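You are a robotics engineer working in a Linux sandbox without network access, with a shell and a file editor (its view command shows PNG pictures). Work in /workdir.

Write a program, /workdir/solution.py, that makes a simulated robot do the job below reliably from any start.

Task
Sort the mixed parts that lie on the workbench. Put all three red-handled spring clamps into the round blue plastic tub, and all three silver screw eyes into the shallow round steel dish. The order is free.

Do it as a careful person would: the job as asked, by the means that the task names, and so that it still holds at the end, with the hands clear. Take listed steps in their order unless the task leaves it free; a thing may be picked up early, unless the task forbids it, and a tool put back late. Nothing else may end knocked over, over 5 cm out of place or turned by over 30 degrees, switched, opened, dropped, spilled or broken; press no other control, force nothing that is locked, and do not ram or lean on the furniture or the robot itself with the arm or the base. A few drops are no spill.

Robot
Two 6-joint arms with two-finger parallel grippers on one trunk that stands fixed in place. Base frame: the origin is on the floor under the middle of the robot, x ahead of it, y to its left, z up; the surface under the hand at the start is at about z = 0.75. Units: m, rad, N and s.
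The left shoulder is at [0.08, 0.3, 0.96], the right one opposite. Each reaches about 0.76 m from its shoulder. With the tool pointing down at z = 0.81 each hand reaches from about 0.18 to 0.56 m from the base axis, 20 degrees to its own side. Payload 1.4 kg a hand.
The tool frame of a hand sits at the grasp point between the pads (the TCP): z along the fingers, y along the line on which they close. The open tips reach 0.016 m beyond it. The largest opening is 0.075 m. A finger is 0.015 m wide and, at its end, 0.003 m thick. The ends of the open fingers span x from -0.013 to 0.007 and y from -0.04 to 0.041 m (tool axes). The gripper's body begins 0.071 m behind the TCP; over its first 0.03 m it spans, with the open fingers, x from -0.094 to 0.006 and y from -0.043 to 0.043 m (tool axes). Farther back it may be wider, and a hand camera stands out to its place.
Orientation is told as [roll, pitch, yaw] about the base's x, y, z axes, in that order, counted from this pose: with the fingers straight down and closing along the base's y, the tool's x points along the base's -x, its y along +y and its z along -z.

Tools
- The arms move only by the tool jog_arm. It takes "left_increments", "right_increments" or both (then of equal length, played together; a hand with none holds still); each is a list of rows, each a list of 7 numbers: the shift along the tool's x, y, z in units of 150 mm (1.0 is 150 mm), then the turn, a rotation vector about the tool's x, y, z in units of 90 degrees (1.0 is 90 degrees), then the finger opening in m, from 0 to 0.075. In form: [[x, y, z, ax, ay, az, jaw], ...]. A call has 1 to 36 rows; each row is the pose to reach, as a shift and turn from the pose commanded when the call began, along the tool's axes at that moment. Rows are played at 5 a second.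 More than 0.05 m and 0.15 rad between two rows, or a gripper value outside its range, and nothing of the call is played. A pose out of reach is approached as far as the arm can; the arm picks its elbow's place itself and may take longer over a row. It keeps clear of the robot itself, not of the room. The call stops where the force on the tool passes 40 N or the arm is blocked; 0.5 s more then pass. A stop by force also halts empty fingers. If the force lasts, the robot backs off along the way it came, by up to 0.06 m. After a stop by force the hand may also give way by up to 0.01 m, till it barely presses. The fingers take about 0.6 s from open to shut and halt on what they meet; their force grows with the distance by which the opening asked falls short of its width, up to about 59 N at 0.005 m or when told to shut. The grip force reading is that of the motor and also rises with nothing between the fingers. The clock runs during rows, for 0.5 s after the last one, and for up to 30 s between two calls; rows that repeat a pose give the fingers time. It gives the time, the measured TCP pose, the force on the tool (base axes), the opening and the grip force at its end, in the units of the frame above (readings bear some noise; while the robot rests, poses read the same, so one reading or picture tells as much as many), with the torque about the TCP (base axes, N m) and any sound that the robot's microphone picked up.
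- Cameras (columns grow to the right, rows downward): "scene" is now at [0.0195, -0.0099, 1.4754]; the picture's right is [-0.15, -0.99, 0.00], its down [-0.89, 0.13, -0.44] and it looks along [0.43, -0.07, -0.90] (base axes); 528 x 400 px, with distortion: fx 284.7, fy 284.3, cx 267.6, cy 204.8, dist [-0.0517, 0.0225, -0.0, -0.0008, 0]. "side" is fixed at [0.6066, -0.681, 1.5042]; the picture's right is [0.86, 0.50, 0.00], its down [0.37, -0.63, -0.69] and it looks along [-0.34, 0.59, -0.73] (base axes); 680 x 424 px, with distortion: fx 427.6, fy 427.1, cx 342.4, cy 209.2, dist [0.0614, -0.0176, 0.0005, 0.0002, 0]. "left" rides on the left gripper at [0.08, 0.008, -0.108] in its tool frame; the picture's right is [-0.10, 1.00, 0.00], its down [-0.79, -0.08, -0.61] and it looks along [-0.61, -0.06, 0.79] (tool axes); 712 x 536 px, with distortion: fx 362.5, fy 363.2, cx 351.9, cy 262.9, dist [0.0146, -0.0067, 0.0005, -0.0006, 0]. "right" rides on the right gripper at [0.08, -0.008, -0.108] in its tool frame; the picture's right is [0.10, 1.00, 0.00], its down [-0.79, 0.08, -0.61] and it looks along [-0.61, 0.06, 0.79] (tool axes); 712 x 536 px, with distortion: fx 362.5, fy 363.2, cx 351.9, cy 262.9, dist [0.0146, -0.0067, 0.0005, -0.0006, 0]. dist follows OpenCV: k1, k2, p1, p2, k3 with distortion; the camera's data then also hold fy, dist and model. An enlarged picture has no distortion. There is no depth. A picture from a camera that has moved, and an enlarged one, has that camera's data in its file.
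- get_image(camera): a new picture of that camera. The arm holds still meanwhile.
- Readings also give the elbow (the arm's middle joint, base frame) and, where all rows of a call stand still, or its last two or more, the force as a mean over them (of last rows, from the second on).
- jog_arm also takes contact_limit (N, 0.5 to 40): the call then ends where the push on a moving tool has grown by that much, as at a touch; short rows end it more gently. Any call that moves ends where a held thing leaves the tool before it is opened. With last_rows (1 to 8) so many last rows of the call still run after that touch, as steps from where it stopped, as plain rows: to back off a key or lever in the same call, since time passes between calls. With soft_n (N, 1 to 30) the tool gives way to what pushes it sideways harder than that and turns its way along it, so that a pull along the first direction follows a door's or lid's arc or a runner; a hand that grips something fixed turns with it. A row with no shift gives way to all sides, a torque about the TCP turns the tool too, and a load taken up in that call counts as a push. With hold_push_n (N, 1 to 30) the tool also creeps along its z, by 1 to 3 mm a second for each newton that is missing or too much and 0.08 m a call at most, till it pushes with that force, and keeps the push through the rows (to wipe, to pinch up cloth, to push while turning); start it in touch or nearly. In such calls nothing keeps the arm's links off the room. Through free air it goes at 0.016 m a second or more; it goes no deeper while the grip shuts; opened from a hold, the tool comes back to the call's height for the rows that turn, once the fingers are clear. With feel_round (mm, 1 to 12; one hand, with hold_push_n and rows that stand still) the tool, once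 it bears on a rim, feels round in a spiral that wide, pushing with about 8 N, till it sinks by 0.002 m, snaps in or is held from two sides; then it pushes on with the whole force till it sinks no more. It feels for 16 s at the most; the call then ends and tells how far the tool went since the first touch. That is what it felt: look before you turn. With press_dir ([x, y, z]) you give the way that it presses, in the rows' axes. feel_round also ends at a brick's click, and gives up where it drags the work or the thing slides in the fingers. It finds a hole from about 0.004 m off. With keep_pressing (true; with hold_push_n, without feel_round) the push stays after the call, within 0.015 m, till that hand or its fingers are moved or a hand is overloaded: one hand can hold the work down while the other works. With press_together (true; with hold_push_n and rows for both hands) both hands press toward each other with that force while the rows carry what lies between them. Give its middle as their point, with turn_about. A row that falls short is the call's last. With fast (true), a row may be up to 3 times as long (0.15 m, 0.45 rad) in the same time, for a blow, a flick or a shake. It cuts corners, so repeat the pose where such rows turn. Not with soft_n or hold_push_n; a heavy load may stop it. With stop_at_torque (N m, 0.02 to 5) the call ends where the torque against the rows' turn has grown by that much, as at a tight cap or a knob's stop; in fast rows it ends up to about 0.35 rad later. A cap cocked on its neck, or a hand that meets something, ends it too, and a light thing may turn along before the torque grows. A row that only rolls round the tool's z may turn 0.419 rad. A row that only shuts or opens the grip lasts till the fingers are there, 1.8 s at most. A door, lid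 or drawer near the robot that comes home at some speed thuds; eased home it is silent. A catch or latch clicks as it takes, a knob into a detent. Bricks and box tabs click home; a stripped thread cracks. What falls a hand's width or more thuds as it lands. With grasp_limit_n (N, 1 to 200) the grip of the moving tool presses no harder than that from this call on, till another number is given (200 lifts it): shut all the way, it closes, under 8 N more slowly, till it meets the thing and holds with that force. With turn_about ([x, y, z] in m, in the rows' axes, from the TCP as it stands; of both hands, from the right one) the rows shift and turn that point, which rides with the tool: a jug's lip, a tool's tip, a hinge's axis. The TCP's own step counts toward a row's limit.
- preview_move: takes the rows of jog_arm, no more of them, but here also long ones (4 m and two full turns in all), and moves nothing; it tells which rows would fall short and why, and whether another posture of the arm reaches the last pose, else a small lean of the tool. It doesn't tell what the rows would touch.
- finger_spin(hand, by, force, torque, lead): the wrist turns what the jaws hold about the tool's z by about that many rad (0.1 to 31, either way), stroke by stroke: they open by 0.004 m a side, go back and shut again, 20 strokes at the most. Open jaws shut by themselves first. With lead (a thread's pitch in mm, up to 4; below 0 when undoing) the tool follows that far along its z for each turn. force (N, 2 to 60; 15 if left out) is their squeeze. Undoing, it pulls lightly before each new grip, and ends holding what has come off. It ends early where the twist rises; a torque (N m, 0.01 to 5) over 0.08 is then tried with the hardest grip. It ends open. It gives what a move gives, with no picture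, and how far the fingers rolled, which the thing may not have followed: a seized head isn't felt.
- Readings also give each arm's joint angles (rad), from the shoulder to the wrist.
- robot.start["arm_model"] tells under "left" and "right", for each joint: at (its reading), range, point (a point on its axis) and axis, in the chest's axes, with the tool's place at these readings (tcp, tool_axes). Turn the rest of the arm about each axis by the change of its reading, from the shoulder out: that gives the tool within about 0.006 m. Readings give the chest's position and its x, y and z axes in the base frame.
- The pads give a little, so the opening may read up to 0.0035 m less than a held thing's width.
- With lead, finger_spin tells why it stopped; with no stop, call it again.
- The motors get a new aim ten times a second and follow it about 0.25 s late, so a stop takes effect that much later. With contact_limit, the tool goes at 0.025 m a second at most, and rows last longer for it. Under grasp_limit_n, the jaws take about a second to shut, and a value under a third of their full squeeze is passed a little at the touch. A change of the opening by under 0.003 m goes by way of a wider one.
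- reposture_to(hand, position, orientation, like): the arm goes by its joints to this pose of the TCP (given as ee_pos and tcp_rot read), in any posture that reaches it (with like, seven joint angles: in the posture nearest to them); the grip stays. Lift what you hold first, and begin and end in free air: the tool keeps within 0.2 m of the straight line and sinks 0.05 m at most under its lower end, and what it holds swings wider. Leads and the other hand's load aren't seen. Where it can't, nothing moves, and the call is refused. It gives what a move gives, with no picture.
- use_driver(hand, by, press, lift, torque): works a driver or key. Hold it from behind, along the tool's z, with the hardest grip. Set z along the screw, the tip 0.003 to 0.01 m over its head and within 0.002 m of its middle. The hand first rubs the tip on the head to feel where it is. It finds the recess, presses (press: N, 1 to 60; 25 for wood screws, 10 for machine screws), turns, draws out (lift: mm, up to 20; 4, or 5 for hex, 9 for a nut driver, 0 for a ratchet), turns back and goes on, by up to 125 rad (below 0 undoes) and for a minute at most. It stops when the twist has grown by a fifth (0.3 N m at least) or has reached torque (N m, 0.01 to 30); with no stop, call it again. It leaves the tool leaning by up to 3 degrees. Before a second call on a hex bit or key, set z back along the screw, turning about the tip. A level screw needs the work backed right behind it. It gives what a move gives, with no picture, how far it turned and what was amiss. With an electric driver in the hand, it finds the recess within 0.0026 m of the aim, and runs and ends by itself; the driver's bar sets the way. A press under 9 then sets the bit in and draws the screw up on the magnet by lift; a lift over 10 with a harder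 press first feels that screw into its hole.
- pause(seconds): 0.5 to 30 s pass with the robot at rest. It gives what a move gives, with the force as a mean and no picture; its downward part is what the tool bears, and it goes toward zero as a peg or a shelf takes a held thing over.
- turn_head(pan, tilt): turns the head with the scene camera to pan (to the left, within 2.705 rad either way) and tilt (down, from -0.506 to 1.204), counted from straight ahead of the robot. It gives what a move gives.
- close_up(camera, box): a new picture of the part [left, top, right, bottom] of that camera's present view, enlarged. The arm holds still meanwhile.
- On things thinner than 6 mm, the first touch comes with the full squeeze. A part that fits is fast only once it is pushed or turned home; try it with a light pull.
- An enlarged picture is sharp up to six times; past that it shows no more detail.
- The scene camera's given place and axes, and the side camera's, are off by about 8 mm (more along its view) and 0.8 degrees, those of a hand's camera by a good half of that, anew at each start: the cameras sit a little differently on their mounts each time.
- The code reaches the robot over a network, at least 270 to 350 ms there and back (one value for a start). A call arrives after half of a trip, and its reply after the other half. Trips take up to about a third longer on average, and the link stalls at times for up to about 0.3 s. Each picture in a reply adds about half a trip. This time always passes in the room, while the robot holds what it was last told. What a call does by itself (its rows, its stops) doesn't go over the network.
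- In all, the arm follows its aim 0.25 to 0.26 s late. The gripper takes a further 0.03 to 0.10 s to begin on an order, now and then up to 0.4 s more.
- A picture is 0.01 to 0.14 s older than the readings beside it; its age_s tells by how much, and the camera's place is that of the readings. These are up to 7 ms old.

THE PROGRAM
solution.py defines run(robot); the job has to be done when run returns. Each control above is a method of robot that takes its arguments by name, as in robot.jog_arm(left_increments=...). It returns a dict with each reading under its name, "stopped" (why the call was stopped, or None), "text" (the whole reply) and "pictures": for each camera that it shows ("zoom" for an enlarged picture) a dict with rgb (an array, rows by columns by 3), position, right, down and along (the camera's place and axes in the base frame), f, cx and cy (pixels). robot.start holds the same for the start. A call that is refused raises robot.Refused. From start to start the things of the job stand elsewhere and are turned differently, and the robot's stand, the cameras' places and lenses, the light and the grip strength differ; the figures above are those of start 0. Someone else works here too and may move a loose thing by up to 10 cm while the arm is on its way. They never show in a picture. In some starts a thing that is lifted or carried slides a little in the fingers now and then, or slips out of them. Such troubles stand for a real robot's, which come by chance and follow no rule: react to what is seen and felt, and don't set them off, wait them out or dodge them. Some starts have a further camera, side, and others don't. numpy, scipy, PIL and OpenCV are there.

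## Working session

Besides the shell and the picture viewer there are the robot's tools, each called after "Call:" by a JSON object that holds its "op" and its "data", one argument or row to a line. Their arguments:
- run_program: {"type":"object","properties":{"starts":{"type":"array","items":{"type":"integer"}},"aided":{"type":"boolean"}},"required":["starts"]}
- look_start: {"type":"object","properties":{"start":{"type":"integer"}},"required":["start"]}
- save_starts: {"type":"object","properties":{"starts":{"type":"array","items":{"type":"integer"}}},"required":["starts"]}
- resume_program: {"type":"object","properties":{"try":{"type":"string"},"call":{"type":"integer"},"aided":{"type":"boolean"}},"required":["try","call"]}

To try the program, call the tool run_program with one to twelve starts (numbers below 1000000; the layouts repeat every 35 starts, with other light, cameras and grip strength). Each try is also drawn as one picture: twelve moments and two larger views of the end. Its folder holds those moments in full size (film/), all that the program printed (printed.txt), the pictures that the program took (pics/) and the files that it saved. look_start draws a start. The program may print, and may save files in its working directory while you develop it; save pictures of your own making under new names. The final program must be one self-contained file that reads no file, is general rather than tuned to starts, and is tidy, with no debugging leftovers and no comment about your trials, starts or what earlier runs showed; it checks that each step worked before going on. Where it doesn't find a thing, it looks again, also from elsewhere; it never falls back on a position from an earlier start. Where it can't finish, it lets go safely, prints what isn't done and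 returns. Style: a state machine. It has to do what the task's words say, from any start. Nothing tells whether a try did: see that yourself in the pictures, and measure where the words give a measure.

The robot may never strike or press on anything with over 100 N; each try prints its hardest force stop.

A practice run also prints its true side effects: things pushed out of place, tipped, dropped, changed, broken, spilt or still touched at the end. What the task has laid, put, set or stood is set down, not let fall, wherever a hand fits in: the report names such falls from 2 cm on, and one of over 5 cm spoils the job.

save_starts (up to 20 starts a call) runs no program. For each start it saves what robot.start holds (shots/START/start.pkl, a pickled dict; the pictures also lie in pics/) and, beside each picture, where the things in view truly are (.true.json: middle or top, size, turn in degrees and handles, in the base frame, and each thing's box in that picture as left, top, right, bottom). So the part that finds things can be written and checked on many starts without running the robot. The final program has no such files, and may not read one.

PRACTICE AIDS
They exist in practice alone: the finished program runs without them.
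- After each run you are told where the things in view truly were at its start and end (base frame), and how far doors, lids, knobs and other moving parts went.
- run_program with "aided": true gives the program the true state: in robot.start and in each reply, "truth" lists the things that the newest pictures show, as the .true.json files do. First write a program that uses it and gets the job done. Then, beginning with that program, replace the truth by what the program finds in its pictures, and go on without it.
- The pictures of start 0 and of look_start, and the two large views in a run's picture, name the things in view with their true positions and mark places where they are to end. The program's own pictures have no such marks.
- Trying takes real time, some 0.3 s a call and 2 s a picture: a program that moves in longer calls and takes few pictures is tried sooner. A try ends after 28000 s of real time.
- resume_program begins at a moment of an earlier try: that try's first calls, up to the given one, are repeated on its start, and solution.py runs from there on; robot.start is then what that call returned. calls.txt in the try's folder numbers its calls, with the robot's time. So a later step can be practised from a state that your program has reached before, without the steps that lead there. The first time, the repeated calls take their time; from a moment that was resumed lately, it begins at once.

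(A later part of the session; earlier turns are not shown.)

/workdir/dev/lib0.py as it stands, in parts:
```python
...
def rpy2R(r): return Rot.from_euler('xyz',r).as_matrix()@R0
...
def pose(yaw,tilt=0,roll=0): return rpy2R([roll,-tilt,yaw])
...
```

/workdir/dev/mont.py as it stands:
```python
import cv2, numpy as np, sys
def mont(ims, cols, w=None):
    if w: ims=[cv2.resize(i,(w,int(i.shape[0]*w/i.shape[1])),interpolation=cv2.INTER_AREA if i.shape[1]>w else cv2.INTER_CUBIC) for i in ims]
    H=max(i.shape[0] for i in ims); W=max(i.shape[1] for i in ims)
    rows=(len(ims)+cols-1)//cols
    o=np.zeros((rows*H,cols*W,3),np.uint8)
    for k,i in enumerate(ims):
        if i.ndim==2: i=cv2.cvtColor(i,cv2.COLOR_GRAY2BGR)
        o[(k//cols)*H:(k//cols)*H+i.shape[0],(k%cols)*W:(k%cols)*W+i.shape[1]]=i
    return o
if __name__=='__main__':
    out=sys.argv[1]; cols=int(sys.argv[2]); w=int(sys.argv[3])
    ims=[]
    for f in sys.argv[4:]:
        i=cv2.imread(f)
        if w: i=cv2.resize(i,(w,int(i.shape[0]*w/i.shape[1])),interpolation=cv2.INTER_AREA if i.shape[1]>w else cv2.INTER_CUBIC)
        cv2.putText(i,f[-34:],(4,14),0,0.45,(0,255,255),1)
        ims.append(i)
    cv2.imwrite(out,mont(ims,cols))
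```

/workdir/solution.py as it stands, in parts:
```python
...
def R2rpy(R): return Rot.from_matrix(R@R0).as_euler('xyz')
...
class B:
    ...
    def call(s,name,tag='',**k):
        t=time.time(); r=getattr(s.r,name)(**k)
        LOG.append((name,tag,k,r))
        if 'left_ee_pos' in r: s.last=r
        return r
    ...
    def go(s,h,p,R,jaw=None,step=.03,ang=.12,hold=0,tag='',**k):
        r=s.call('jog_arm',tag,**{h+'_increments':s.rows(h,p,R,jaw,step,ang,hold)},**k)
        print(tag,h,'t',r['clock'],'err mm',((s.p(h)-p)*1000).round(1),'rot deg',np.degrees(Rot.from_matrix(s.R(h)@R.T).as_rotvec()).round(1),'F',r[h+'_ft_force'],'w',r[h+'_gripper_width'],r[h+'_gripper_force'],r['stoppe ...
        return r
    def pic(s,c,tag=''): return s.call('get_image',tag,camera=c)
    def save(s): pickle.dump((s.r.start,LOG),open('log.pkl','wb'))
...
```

View /workdir/dev/m1.png

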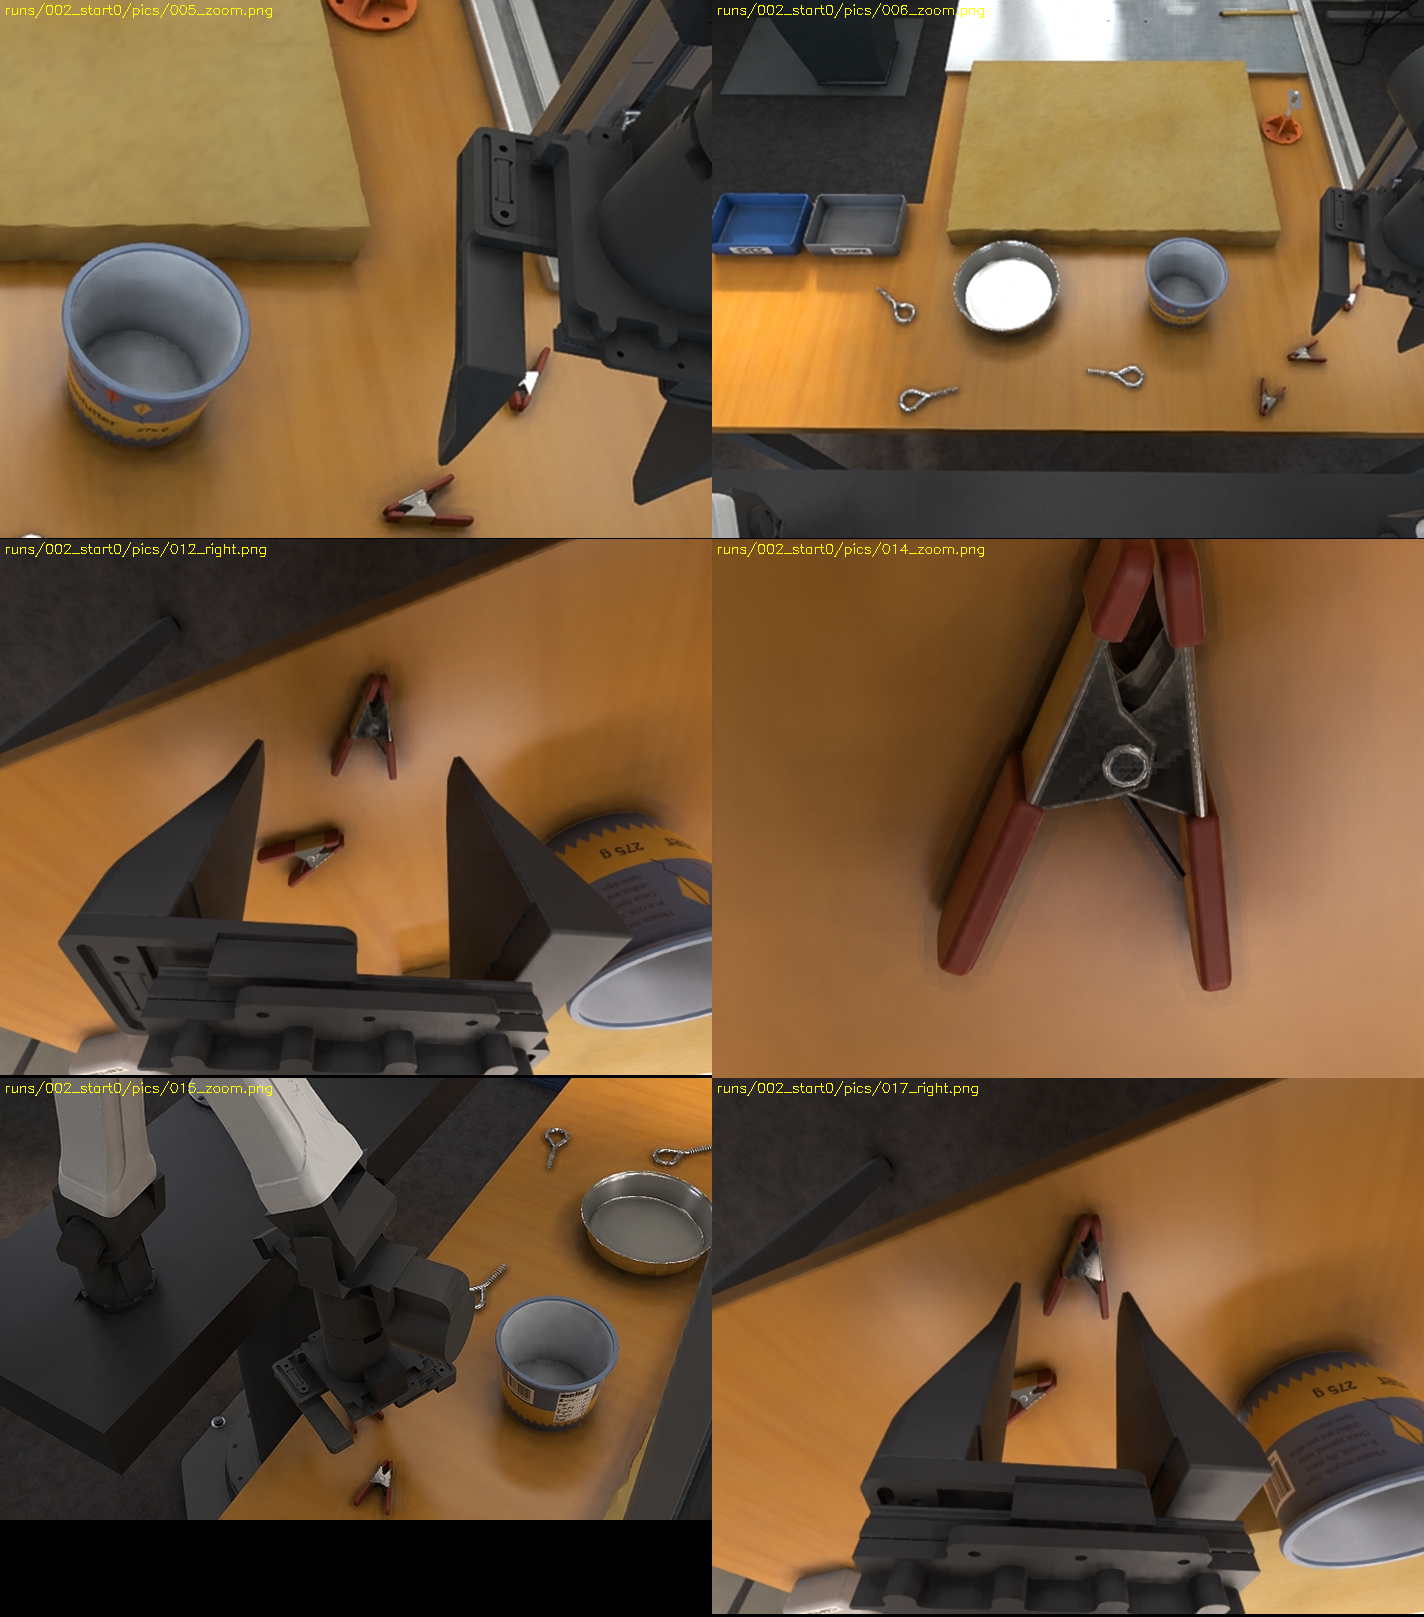

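```bash
cd /workdir; cat > dev/kin.py <<'E'
class Kin:
    def __init__(s,start,h):
        m=start['arm_model'][h]; k=[i for i,a in enumerate(m['axis']) if np.linalg.norm(a)>.5]
        s.k=k; C=np.array(start['chest axes']).T; c=np.array(start['chest position'])
        s.at=np.array(m['at'])[k]; s.rng=np.array(m['range'])[k]
        s.pt=np.array(m['point'])[k]@C.T+c; s.ax=np.array(m['axis'])[k]@C.T; s.ax/=np.linalg.norm(s.ax,axis=1)[:,None]
        s.tcp=C@np.array(m['tcp'])+c; s.Rt=rpy2R(start[h+'_tcp_rot'])
    def fk(s,q):
        R=np.eye(3); t=np.zeros(3); P=[];A=[]
        for i in range(6):
            P.append(R@s.pt[i]+t); A.append(R@s.ax[i])
            Ri=cv2.Rodrigues(s.ax[i]*(q[i]-s.at[i]))[0]
            t=t+R@(s.pt[i]-Ri@s.pt[i]); R=R@Ri
        return R@s.tcp+t,R@s.Rt,np.array(P),np.array(A)
    def ik(s,p,R,q=None):
        q=s.at.copy() if q is None else np.array(q)
        for it in range(60):
            pp,RR,P,A=s.fk(q)
            e=np.r_[p-pp,cv2.Rodrigues(R@RR.T)[0].ravel()*.2]
            if np.linalg.norm(e)<2e-4: break
            J=np.c_[np.cross(A,pp-P),A*.2].T
            dq=J.T@np.linalg.solve(J@J.T+1e-5*np.eye(6),e)
            q=np.clip(q+dq*min(1,.4/np.abs(dq).max()),s.rng[:,0],s.rng[:,1])
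        return q,np.linalg.norm(e)
E
cat dev/lib0.py dev/kin.py > dev/l0.py
python3 - <<'E'
import sys; sys.path.insert(0,'dev')
from l0 import *
st,L=pickle.load(open('runs/002_start0/log.pkl','rb'))
for h in('left','right'):
  K=Kin(st,h)
  for n,t,k,r in L:
    if h+'_ee_pos' in r:
        q=np.array(r[h+'_joint angles'])[K.k]; p,R,_,_=K.fk(q)
        print(h,((p-r[h+'_ee_pos'])*1000).round(1), np.degrees(Rot.from_matrix(R@rpy2R(r[h+'_tcp_rot']).T).as_rotvec()).round(2))
K=Kin(st,'right')
for p,R in [([.2,-.55,1.0],pose(-1.1)),([.1,-.6,1.0],pose(-1.4)),([.4,-.1,1.1],pose(0.5,1.0)),([.35,0,1.1],pose(1.57,1.3)),([.35,-.0,1.1],pose(1.57,1.3)@Rot.from_rotvec([0,0,1.57]).as_matrix()),([.35,-.0,1.1],pose(1.57,1.3)@Rot.from_rotvec([0,0,-1.57]).as_matrix())]:
    print(K.ik(np.array(p),R))
# reach map at grasp height
for tilt in (0,.2,.4):
  print('tilt',tilt)
  for r in (.2,.25,.3,.4,.45,.48,.5,.52,.54,.56,.6):
    print(r,''.join('#' if K.ik(np.array([.06+r,-.3,.765]),pose(np.radians(y),tilt),K.ik(np.array([.4,-.3,.8]),pose(np.radians(y)*.7,tilt))[0])[1]<1e-3 else '.' for y in range(-130,131,10)))
E
```

```text
left [-0.2  0.   0.2] [ 0.04 -0.03  0.02]
left [-0.3  0.3  0.2] [ 0.04 -0.03  0.02]
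left [-0.2  0.3  0.2] [ 0.04 -0.03  0.02]
left [-0.1  0.2  0.2] [ 0.04 -0.03  0.02]
left [-0.1  0.2  0.2] [ 0.04 -0.03  0.02]
left [-0.1  0.2  0.2] [ 0.04 -0.03  0.02]
left [-0.1  0.2  0.2] [ 0.04 -0.03  0.02]
left [0.  0.2 0.2] [0.14 0.02 0.02]
left [0.1 0.2 0.2] [0.14 0.02 0.02]
right [-0.1  0.2  0.2] [ 0.01 -0.03 -0.01]
right [-0.1 -0.2 -0.2] [ 0.09 -0.04 -0.  ]
right [-0.3 -0.1 -0. ] [ 0.08  0.01 -0.  ]
right [ 0.3 -0.3  0.3] [ 0.05 -0.16 -0.  ]
right [-0.1 -0.3 -0. ] [-0.03 -0.04 -0.  ]
right [-0.2  0.3 -0.1] [ 0.01 -0.02  0.05]
right [-0.7 -0.2  0.4] [ 0.03  0.   -0.06]
right [-0.  -0.   0.1] [ 0.04 -0.06 -0.  ]
right [-0.  -0.   0.1] [ 0.04 -0.06 -0.  ]
(array([-1.0644679 ,  0.22719548,  1.49239089,  1.4225831 ,  1.57147897,
        0.03546757]), np.float64(2.583755493942463e-05))
(array([-1.43231393,  0.29159609,  1.41060566,  1.43991568,  1.57151717,
       -0.03237701]), np.float64(7.626171578831093e-05))
(array([ 0.54550393, -0.19528968,  1.8151807 ,  0.52274649,  1.60961486,
        0.02463889]), np.float64(7.303585411830807e-06))
(array([ 0.4821402 , -0.03253418,  1.83953519,  0.30312738,  0.54908866,
       -0.47198362]), np.float64(4.27259547408494e-06))
(array([0.39659832, 0.12257492, 1.82430422, 0.24832572, 0.47660698,
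       1.00088115]), np.float64(7.779548046071996e-06))
(array([ 0.45799721, -0.15294262,  2.47306081, -0.18607856,  0.52881933,
        2.05949   ]), np.float64(0.44136690161897774))
tilt 0
0.2 .#########################.
0.25 .#########################.
0.3 .#########################.
0.4 .#########################.
0.45 .#########################.
0.48 .#########################.
0.5 .#########.......#########.
0.52 .#####...............#####.
0.54 .###...................###.
0.56 ...........................
0.6 ...........................
tilt 0.2
0.2 .#########################.
0.25 ..#######################..
0.3 ..#######################..
0.4 ..#######################..
0.45 ..#######################..
0.48 ..#######################..
0.5 ..#######################..
0.52 ..#######################..
0.54 ...........................
0.56 ...........................
0.6 ...........................
tilt 0.4
0.2 ..#######################..
0.25 ..#######################..
0.3 ..#######################..
0.4 ..#######################..
0.45 ..#######################..
0.48 ..#######################..
0.5 ..#######################..
0.52 ...#####################...
0.54 .....#################.....
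0.56 .......#############.......
0.6 ...........................
```

```bash
cd /workdir; cat > dev/e2.py <<'E'
def proj(c,P):
    d=np.atleast_2d(P)-c['position']; z=d@c['along']
    return np.c_[c['cx']+c['f']*(d@c['right'])/z,c['cy']+c['f']*(d@c['down'])/z]
def run(robot):
    b=B(robot)
    def rep(h,p,R,tag=''):
        r=b.call('reposture_to',tag,hand=h,position=list(map(float,p)),orientation=list(map(float,R2rpy(R))))
        print(tag,h,'t',r['clock'],'err',((b.p(h)-p)*1000).round(1),r['stopped'])
    try:
        rep('left',[.15,.55,1.0],pose(1.2)); rep('right',[.15,-.55,1.0],pose(-1.2))
        b.call('turn_head',pan=0,tilt=1.05)
        c=b.pic('scene')['pictures']['scene']
        b.call('close_up',camera='scene',box=[300,100,460,220])
        Z=lambda a:Rot.from_rotvec([0,0,a]).as_matrix()
        for R in (pose(1.57,1.3),pose(1.57,1.3)@Z(1.57)):
          rep('right',[.3,.03,1.05],R)
          for jaw in (.075,.02):
            b.go('right',b.p('right'),b.R('right'),jaw=jaw,hold=3)
            u,v=proj(c,b.p('right')+b.R('right')@[-.03,0,-.08])[0]
            b.call('close_up',camera='scene',box=[int(u-100),int(v-75),int(u+100),int(v+75)])
        rep('right',[.33,-.15,.95],pose(0,0))
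        for jaw in (.075,.05,.025,0):
            b.go('right',b.p('right'),b.R('right'),jaw=jaw,hold=3); b.pic('right')
            b.call('close_up',camera='right',box=[230,140,490,335])
    finally: b.save()
E
cat dev/l0.py dev/e2.py > solution.py
```

```text
(no output)
```

Call:
{"op": "run_program", "data": {
  "starts": [6],
  "aided": true
}}

```text
start 6: the program ran to its end; ended at 34 s after 28 calls; force stops 0; side effects: none; picture: runs/003_start6/film.png
truly, at the start (base frame, m): spring clamp middle [0.329, -0.343, 0.756], turned 85.0 degrees; nut tub middle [0.385, -0.185, 0.792], turned 155.0 degrees; spring clamp middle [0.543, -0.453, 0.756], turned 136.0 degrees; spring clamp middle [0.402, -0.34, 0.756], turned -92.0 degrees; screw eye middle [0.439, 0.297, 0.753], turned -12.0 degrees; steel parts dish middle [0.497, 0.031, 0.771], turned -85.0 degrees; screw eye middle [0.33, 0.025, 0.753], turned -104.0 degrees; screw eye middle [0.49, 0.177, 0.753], turned -122.0 degrees; clamp lever middle [0.345, -0.344, 0.756], turned to -0.0 degrees (shut 0.0, open 27.0); clamp lever middle [0.386, -0.34, 0.756], turned to -0.0 degrees (shut 0.0, open 27.0); clamp tray middle [0.612, 0.31, 0.766], turned -90.0 degrees; clamp lever middle [0.554, -0.441, 0.756], turned to -0.0 degrees (shut 0.0, open 27.0); eye tray middle [0.612, 0.465, 0.766], turned -90.0 degrees
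truly, at the end (base frame, m): spring clamp middle [0.329, -0.343, 0.756], turned 85.0 degrees; nut tub middle [0.385, -0.185, 0.792], turned 155.0 degrees; spring clamp middle [0.543, -0.453, 0.756], turned 136.0 degrees; spring clamp middle [0.402, -0.34, 0.756], turned -92.0 degrees; screw eye middle [0.439, 0.297, 0.753], turned -12.0 degrees; steel parts dish middle [0.497, 0.031, 0.771], turned -85.0 degrees; screw eye middle [0.33, 0.025, 0.753], turned -104.0 degrees; screw eye middle [0.49, 0.177, 0.753], turned -122.0 degrees; clamp lever middle [0.345, -0.344, 0.756], turned to -0.0 degrees (shut 0.0, open 27.0); clamp lever middle [0.386, -0.34, 0.756], turned to -0.0 degrees (shut 0.0, open 27.0); clamp lever middle [0.554, -0.441, 0.756], turned to -0.0 degrees (shut 0.0, open 27.0)
truly, parts that move: clamp lever turns from 0 (shut) to 27 (open) degrees: -0 at the start, -0 to -0 on the way, -0 at the end; clamp lever turns from 0 (shut) to 27 (open) degrees: -0 at the start, -0 to -0 on the way, -0 at the end; clamp lever turns from 0 (shut) to 27 (open) degrees: -0 at the start, -0 to -0 on the way, -0 at the end
 left t 1.8 err [0.2 2.  2.9] None
 right t 3.7 err [ 0.  -2.8 -0.1] None
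 right t 8.5 err [ 3.  -0.3 -2.7] None
 right t 10.1 err mm [-1.4  0.4  0.3] rot deg [ 0.1 -0.   0.2] F [2.7, 3.1, 0.9] w 0.0751 0.0 None []
 right t 12.7 err mm [-0.5  0.4 -0.1] rot deg [0.  0.  0.2] F [1.3, 1.1, 0.3] w 0.0203 0.0 None []
 right t 14.8 err [-2.   0.4  0. ] None
 right t 16.9 err mm [1.4 0.2 1.3] rot deg [ 0.2 -0.2 -0.2] F [-0.8, 0.0, 2.1] w 0.0746 0.1 None []
 right t 19.3 err mm [-0.6 -0.5 -0.7] rot deg [0.1 0.2 0.3] F [-3.3, -1.8, -0.3] w 0.02 0.2 None []
 right t 21.4 err [-2.2  1.   0.4] None
 right t 24.1 err mm [0.4 0.5 0.4] rot deg [ 0.1 -0.1 -0.1] F [0.1, 0.2, 0.1] w 0.0745 0.2 None []
 right t 27.0 err mm [0. 0. 0.] rot deg [0. 0. 0.] F [0.4, 0.9, -0.6] w 0.0501 0.1 None []
 right t 29.9 err mm [-0.5  0.1 -0.1] rot deg [ 0.  -0.   0.1] F [-0.7, 0.2, -0.1] w 0.0247 0.1 None []
 right t 32.9 err mm [ 0.2 -0.3  0. ] rot deg [-0.   0.  -0.1] F [0.5, 0.9, 1.4] w 0.0 43.6 None []
```

```bash
cd /workdir; P=runs/003_start6/pics; ls $P/*.png | tr '\n' ' '; python3 dev/mont.py dev/m1.png 2 792 $P/004_scene.png $(ls $P/*zoom.png | head -5)
```

```text
runs/003_start6/pics/000_left.png runs/003_start6/pics/000_right.png runs/003_start6/pics/000_scene.png runs/003_start6/pics/000_side.png runs/003_start6/pics/005_scene.png runs/003_start6/pics/006_zoom.png runs/003_start6/pics/009_zoom.png runs/003_start6/pics/012_zoom.png runs/003_start6/pics/015_zoom.png runs/003_start6/pics/018_zoom.png runs/003_start6/pics/021_right.png runs/003_start6/pics/022_zoom.png runs/003_start6/pics/025_right.png runs/003_start6/pics/026_zoom.png runs/003_start6/pics/028_right.png runs/003_start6/pics/029_zoom.png runs/003_start6/pics/032_right.png runs/003_start6/pics/033_zoom.png [ WARN:0@0.024] global loadsave.cpp:275 findDecoder imread_('runs/003_start6/pics/004_scene.png'):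 can't open/read file: check file path/integrity
Traceback (most recent call last):
  File "/workdir/dev/mont.py", line 16, in <module>
    if w: i=cv2.resize(i,(w,int(i.shape[0]*w/i.shape[1])),interpolation=cv2.INTER_AREA if i.shape[1]>w else cv2.INTER_CUBIC)
                                ^^^^^^^
AttributeError: 'NoneType' object has no attribute 'shape'
```

View /workdir/dev/m1.png

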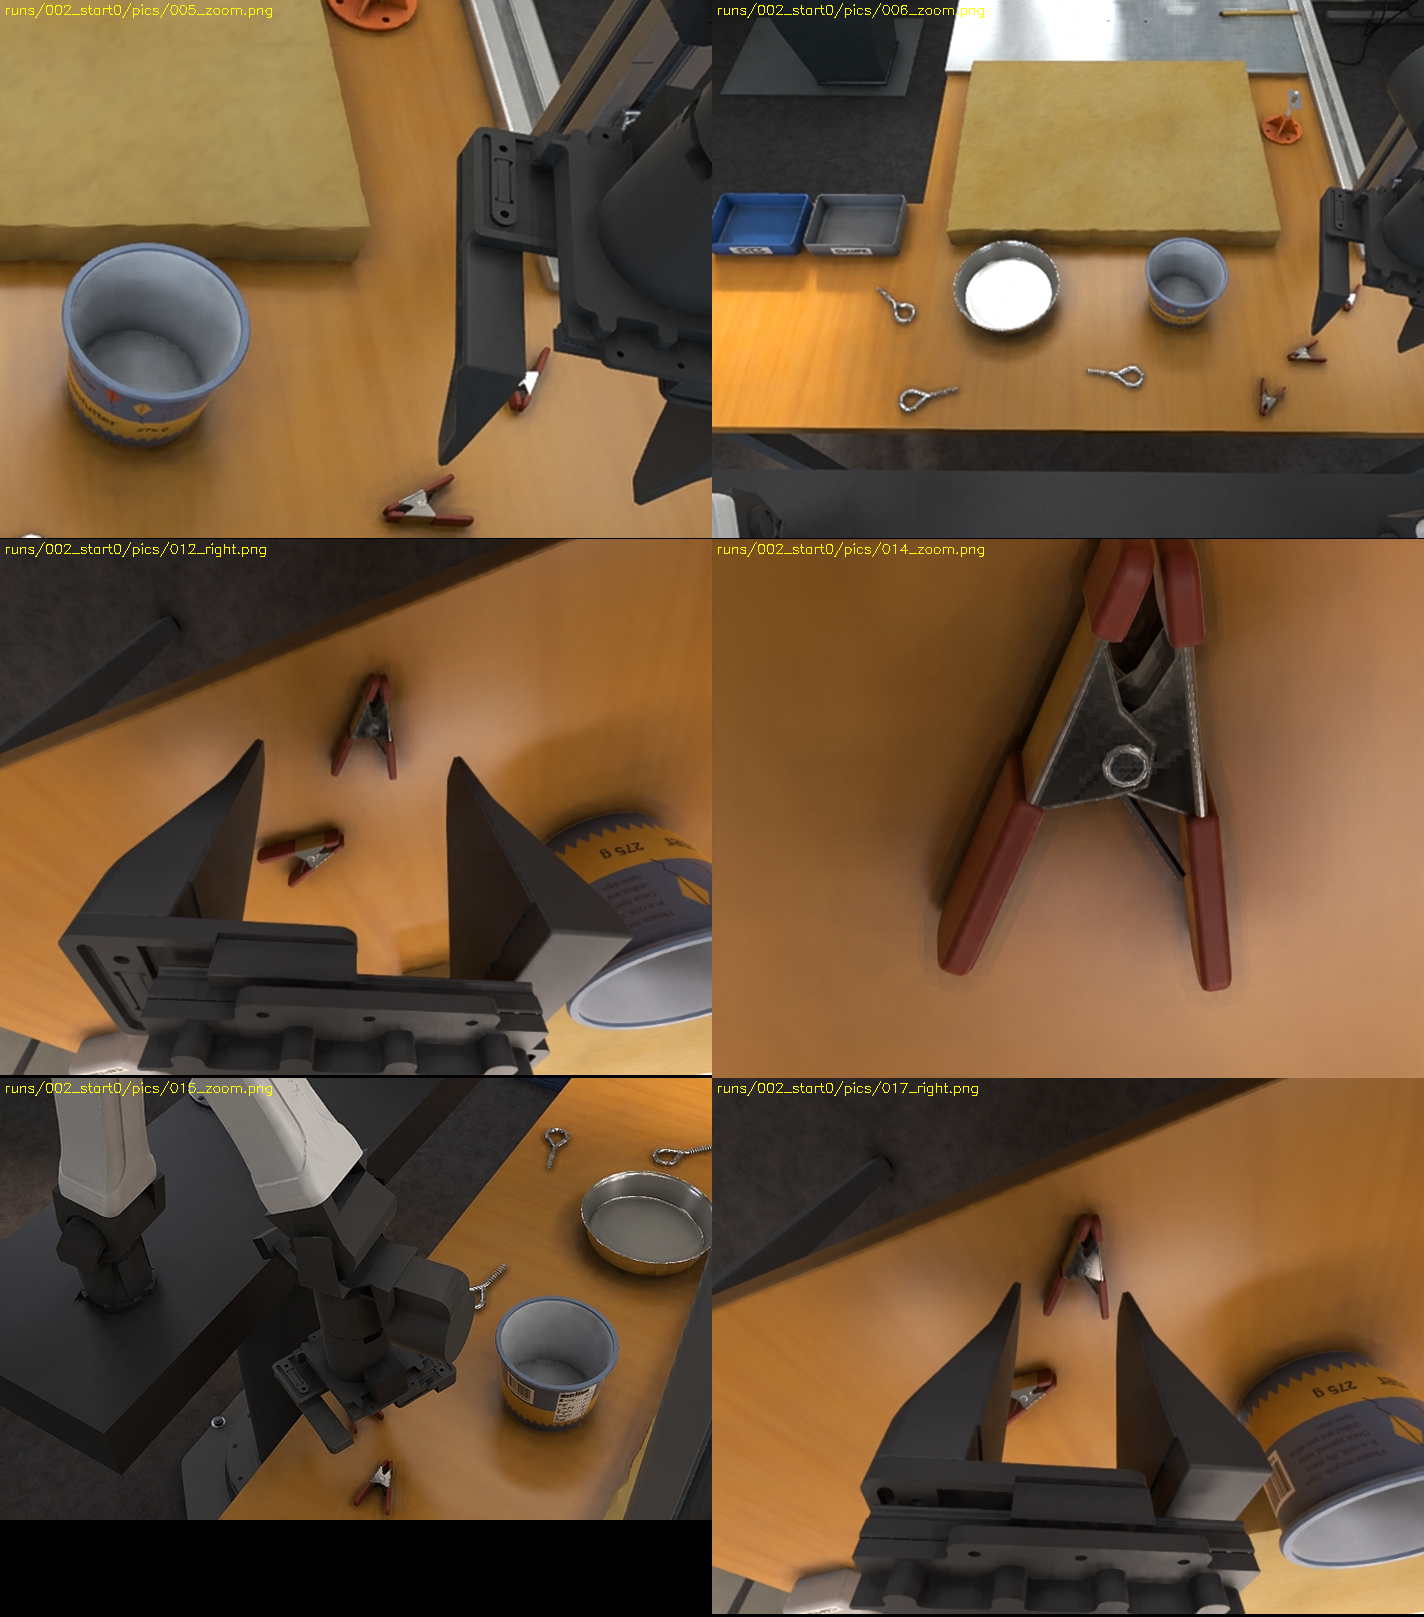

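```bash
cd /workdir; P=runs/003_start6/pics; python3 dev/mont.py dev/m3.png 2 792 $P/005_scene.png $(ls $P/*zoom.png | head -5)
```

```text
(no output)
```

View /workdir/dev/m3.png

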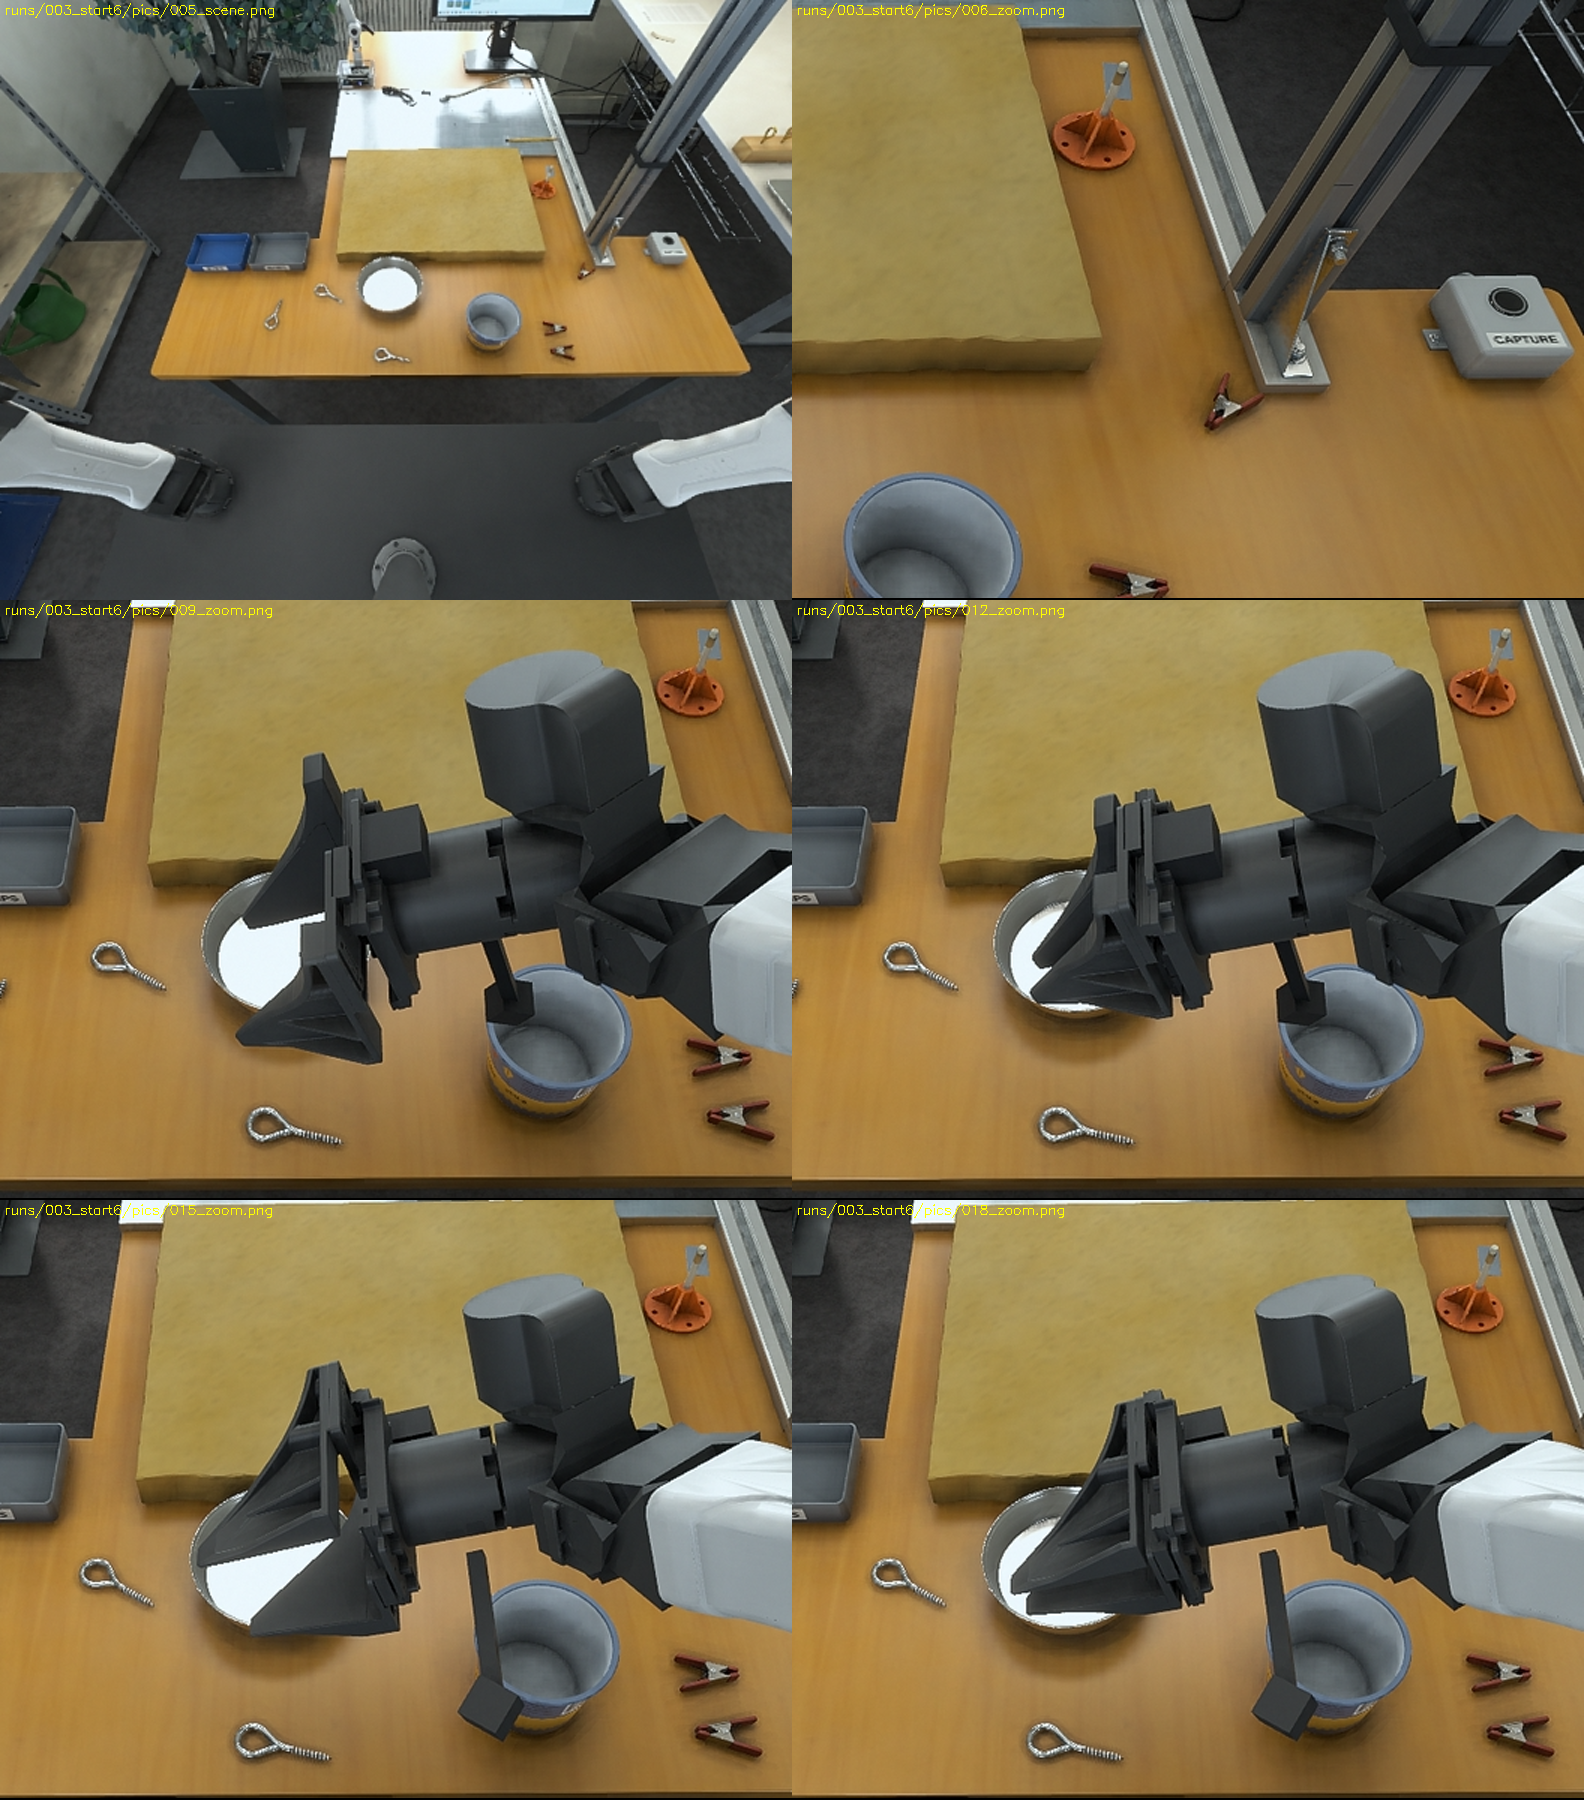

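```bash
cd /workdir; cat > dev/geo.py <<'E'
import sys; sys.path.insert(0,'dev')
from l0 import *
from mont import mont
st,L=pickle.load(open('runs/003_start6/log.pkl','rb'))
def proj(c,P):
    d=P-c['position']; z=d@c['along']
    return c['cx']+c['f']*(d@c['right'])/z,c['cy']+c['f']*(d@c['down'])/z
Z=[];last=None
for n,t,k,r in L:
    if 'right_ee_pos' in r: last=r
    if n=='close_up': Z.append((r['pictures']['zoom'],last))
def rect(i,ax,val,S=3):
    c,r=Z[i]; p=np.array(r['right_ee_pos']);R=rpy2R(r['right_tcp_rot'])
    a,b=np.meshgrid(np.arange(-130*S,110*S)/S/1000,np.arange(-220*S,40*S)/S/1000)
    T=np.zeros(a.shape+(3,)); T[...,2]=b; T[...,1-ax]=a; T[...,ax]=val
    u,v=proj(c,T@R.T+p)
    im=cv2.remap(c['rgb'][...,::-1],u.astype('f4'),v.astype('f4'),cv2.INTER_CUBIC)
    im=(255*(im/255.)**.55).astype('u1')
    for x in range(-120,110,20):
        cv2.line(im,((x+130)*S,0),((x+130)*S,9999),(0,0,255) if x==0 else (255,200,0),1); cv2.putText(im,str(x),((x+130)*S+2,12),0,.4,(0,0,0))
    for x in range(-200,40,20):
        cv2.line(im,(0,(x+220)*S),(9999,(x+220)*S),(0,0,255) if x==0 else (255,200,0),1); cv2.putText(im,str(x),(2,(x+220)*S-2),0,.4,(0,0,0))
    return im
ims=[]
for i in (1,3):
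    c,r=Z[i];p=np.array(r['right_ee_pos']);R=rpy2R(r['right_tcp_rot']); print(R.T@(c['position']-p))
cv2.imwrite('dev/m1.png',mont([rect(3,1,.0375),rect(3,1,-.0375),rect(4,1,0),rect(2,0,-.07)],2))
E
python3 dev/geo.py
```

```text
[-0.40449614  0.28027073 -0.14861798]
[ 0.26967155  0.40731644 -0.14580679]
```

View /workdir/dev/m1.png

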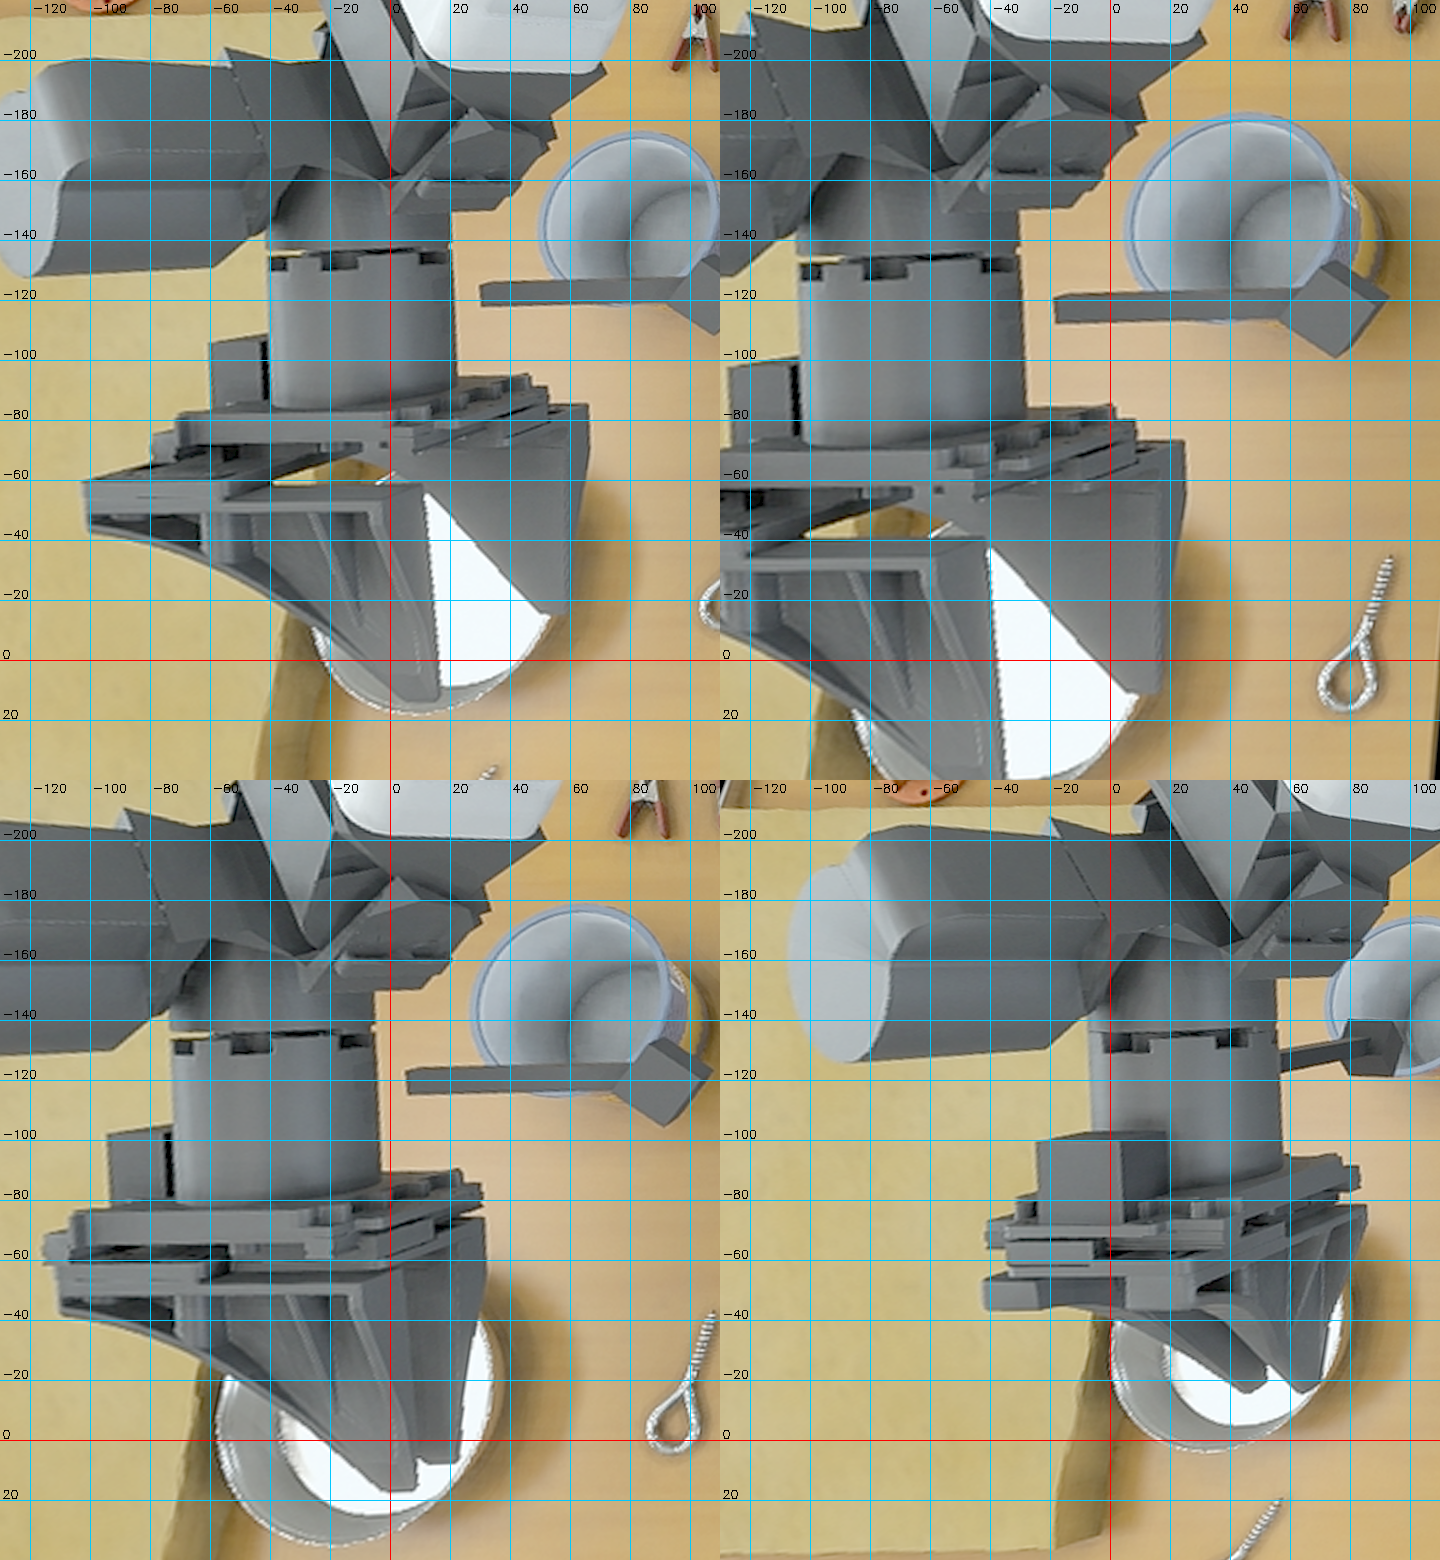

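```bash
cd /workdir; P=runs/003_start6/pics; python3 - <<'E'
import cv2,numpy as np,sys
sys.path.insert(0,'dev')
from mont import mont
P='runs/003_start6/pics/'
ims=[cv2.imread(P+f+'.png') for f in ('021_right','028_right','022_zoom','033_zoom')]
ims=[(255*(i/255.)**.6).astype('u1') for i in ims]
cv2.imwrite('dev/m1.png',mont(ims,2))
E
cat $P/022_zoom.json
```

```text
{"position": [0.2486, -0.1582, 1.0579], "right": [-0.0965, 0.9953, 0.0074], "down": [0.7834, 0.0715, 0.6173], "along": [0.6139, 0.0655, -0.7867], "f": 994.2, "cx": 333.5, "cy": 338.7, "age_s": 0.022}
```

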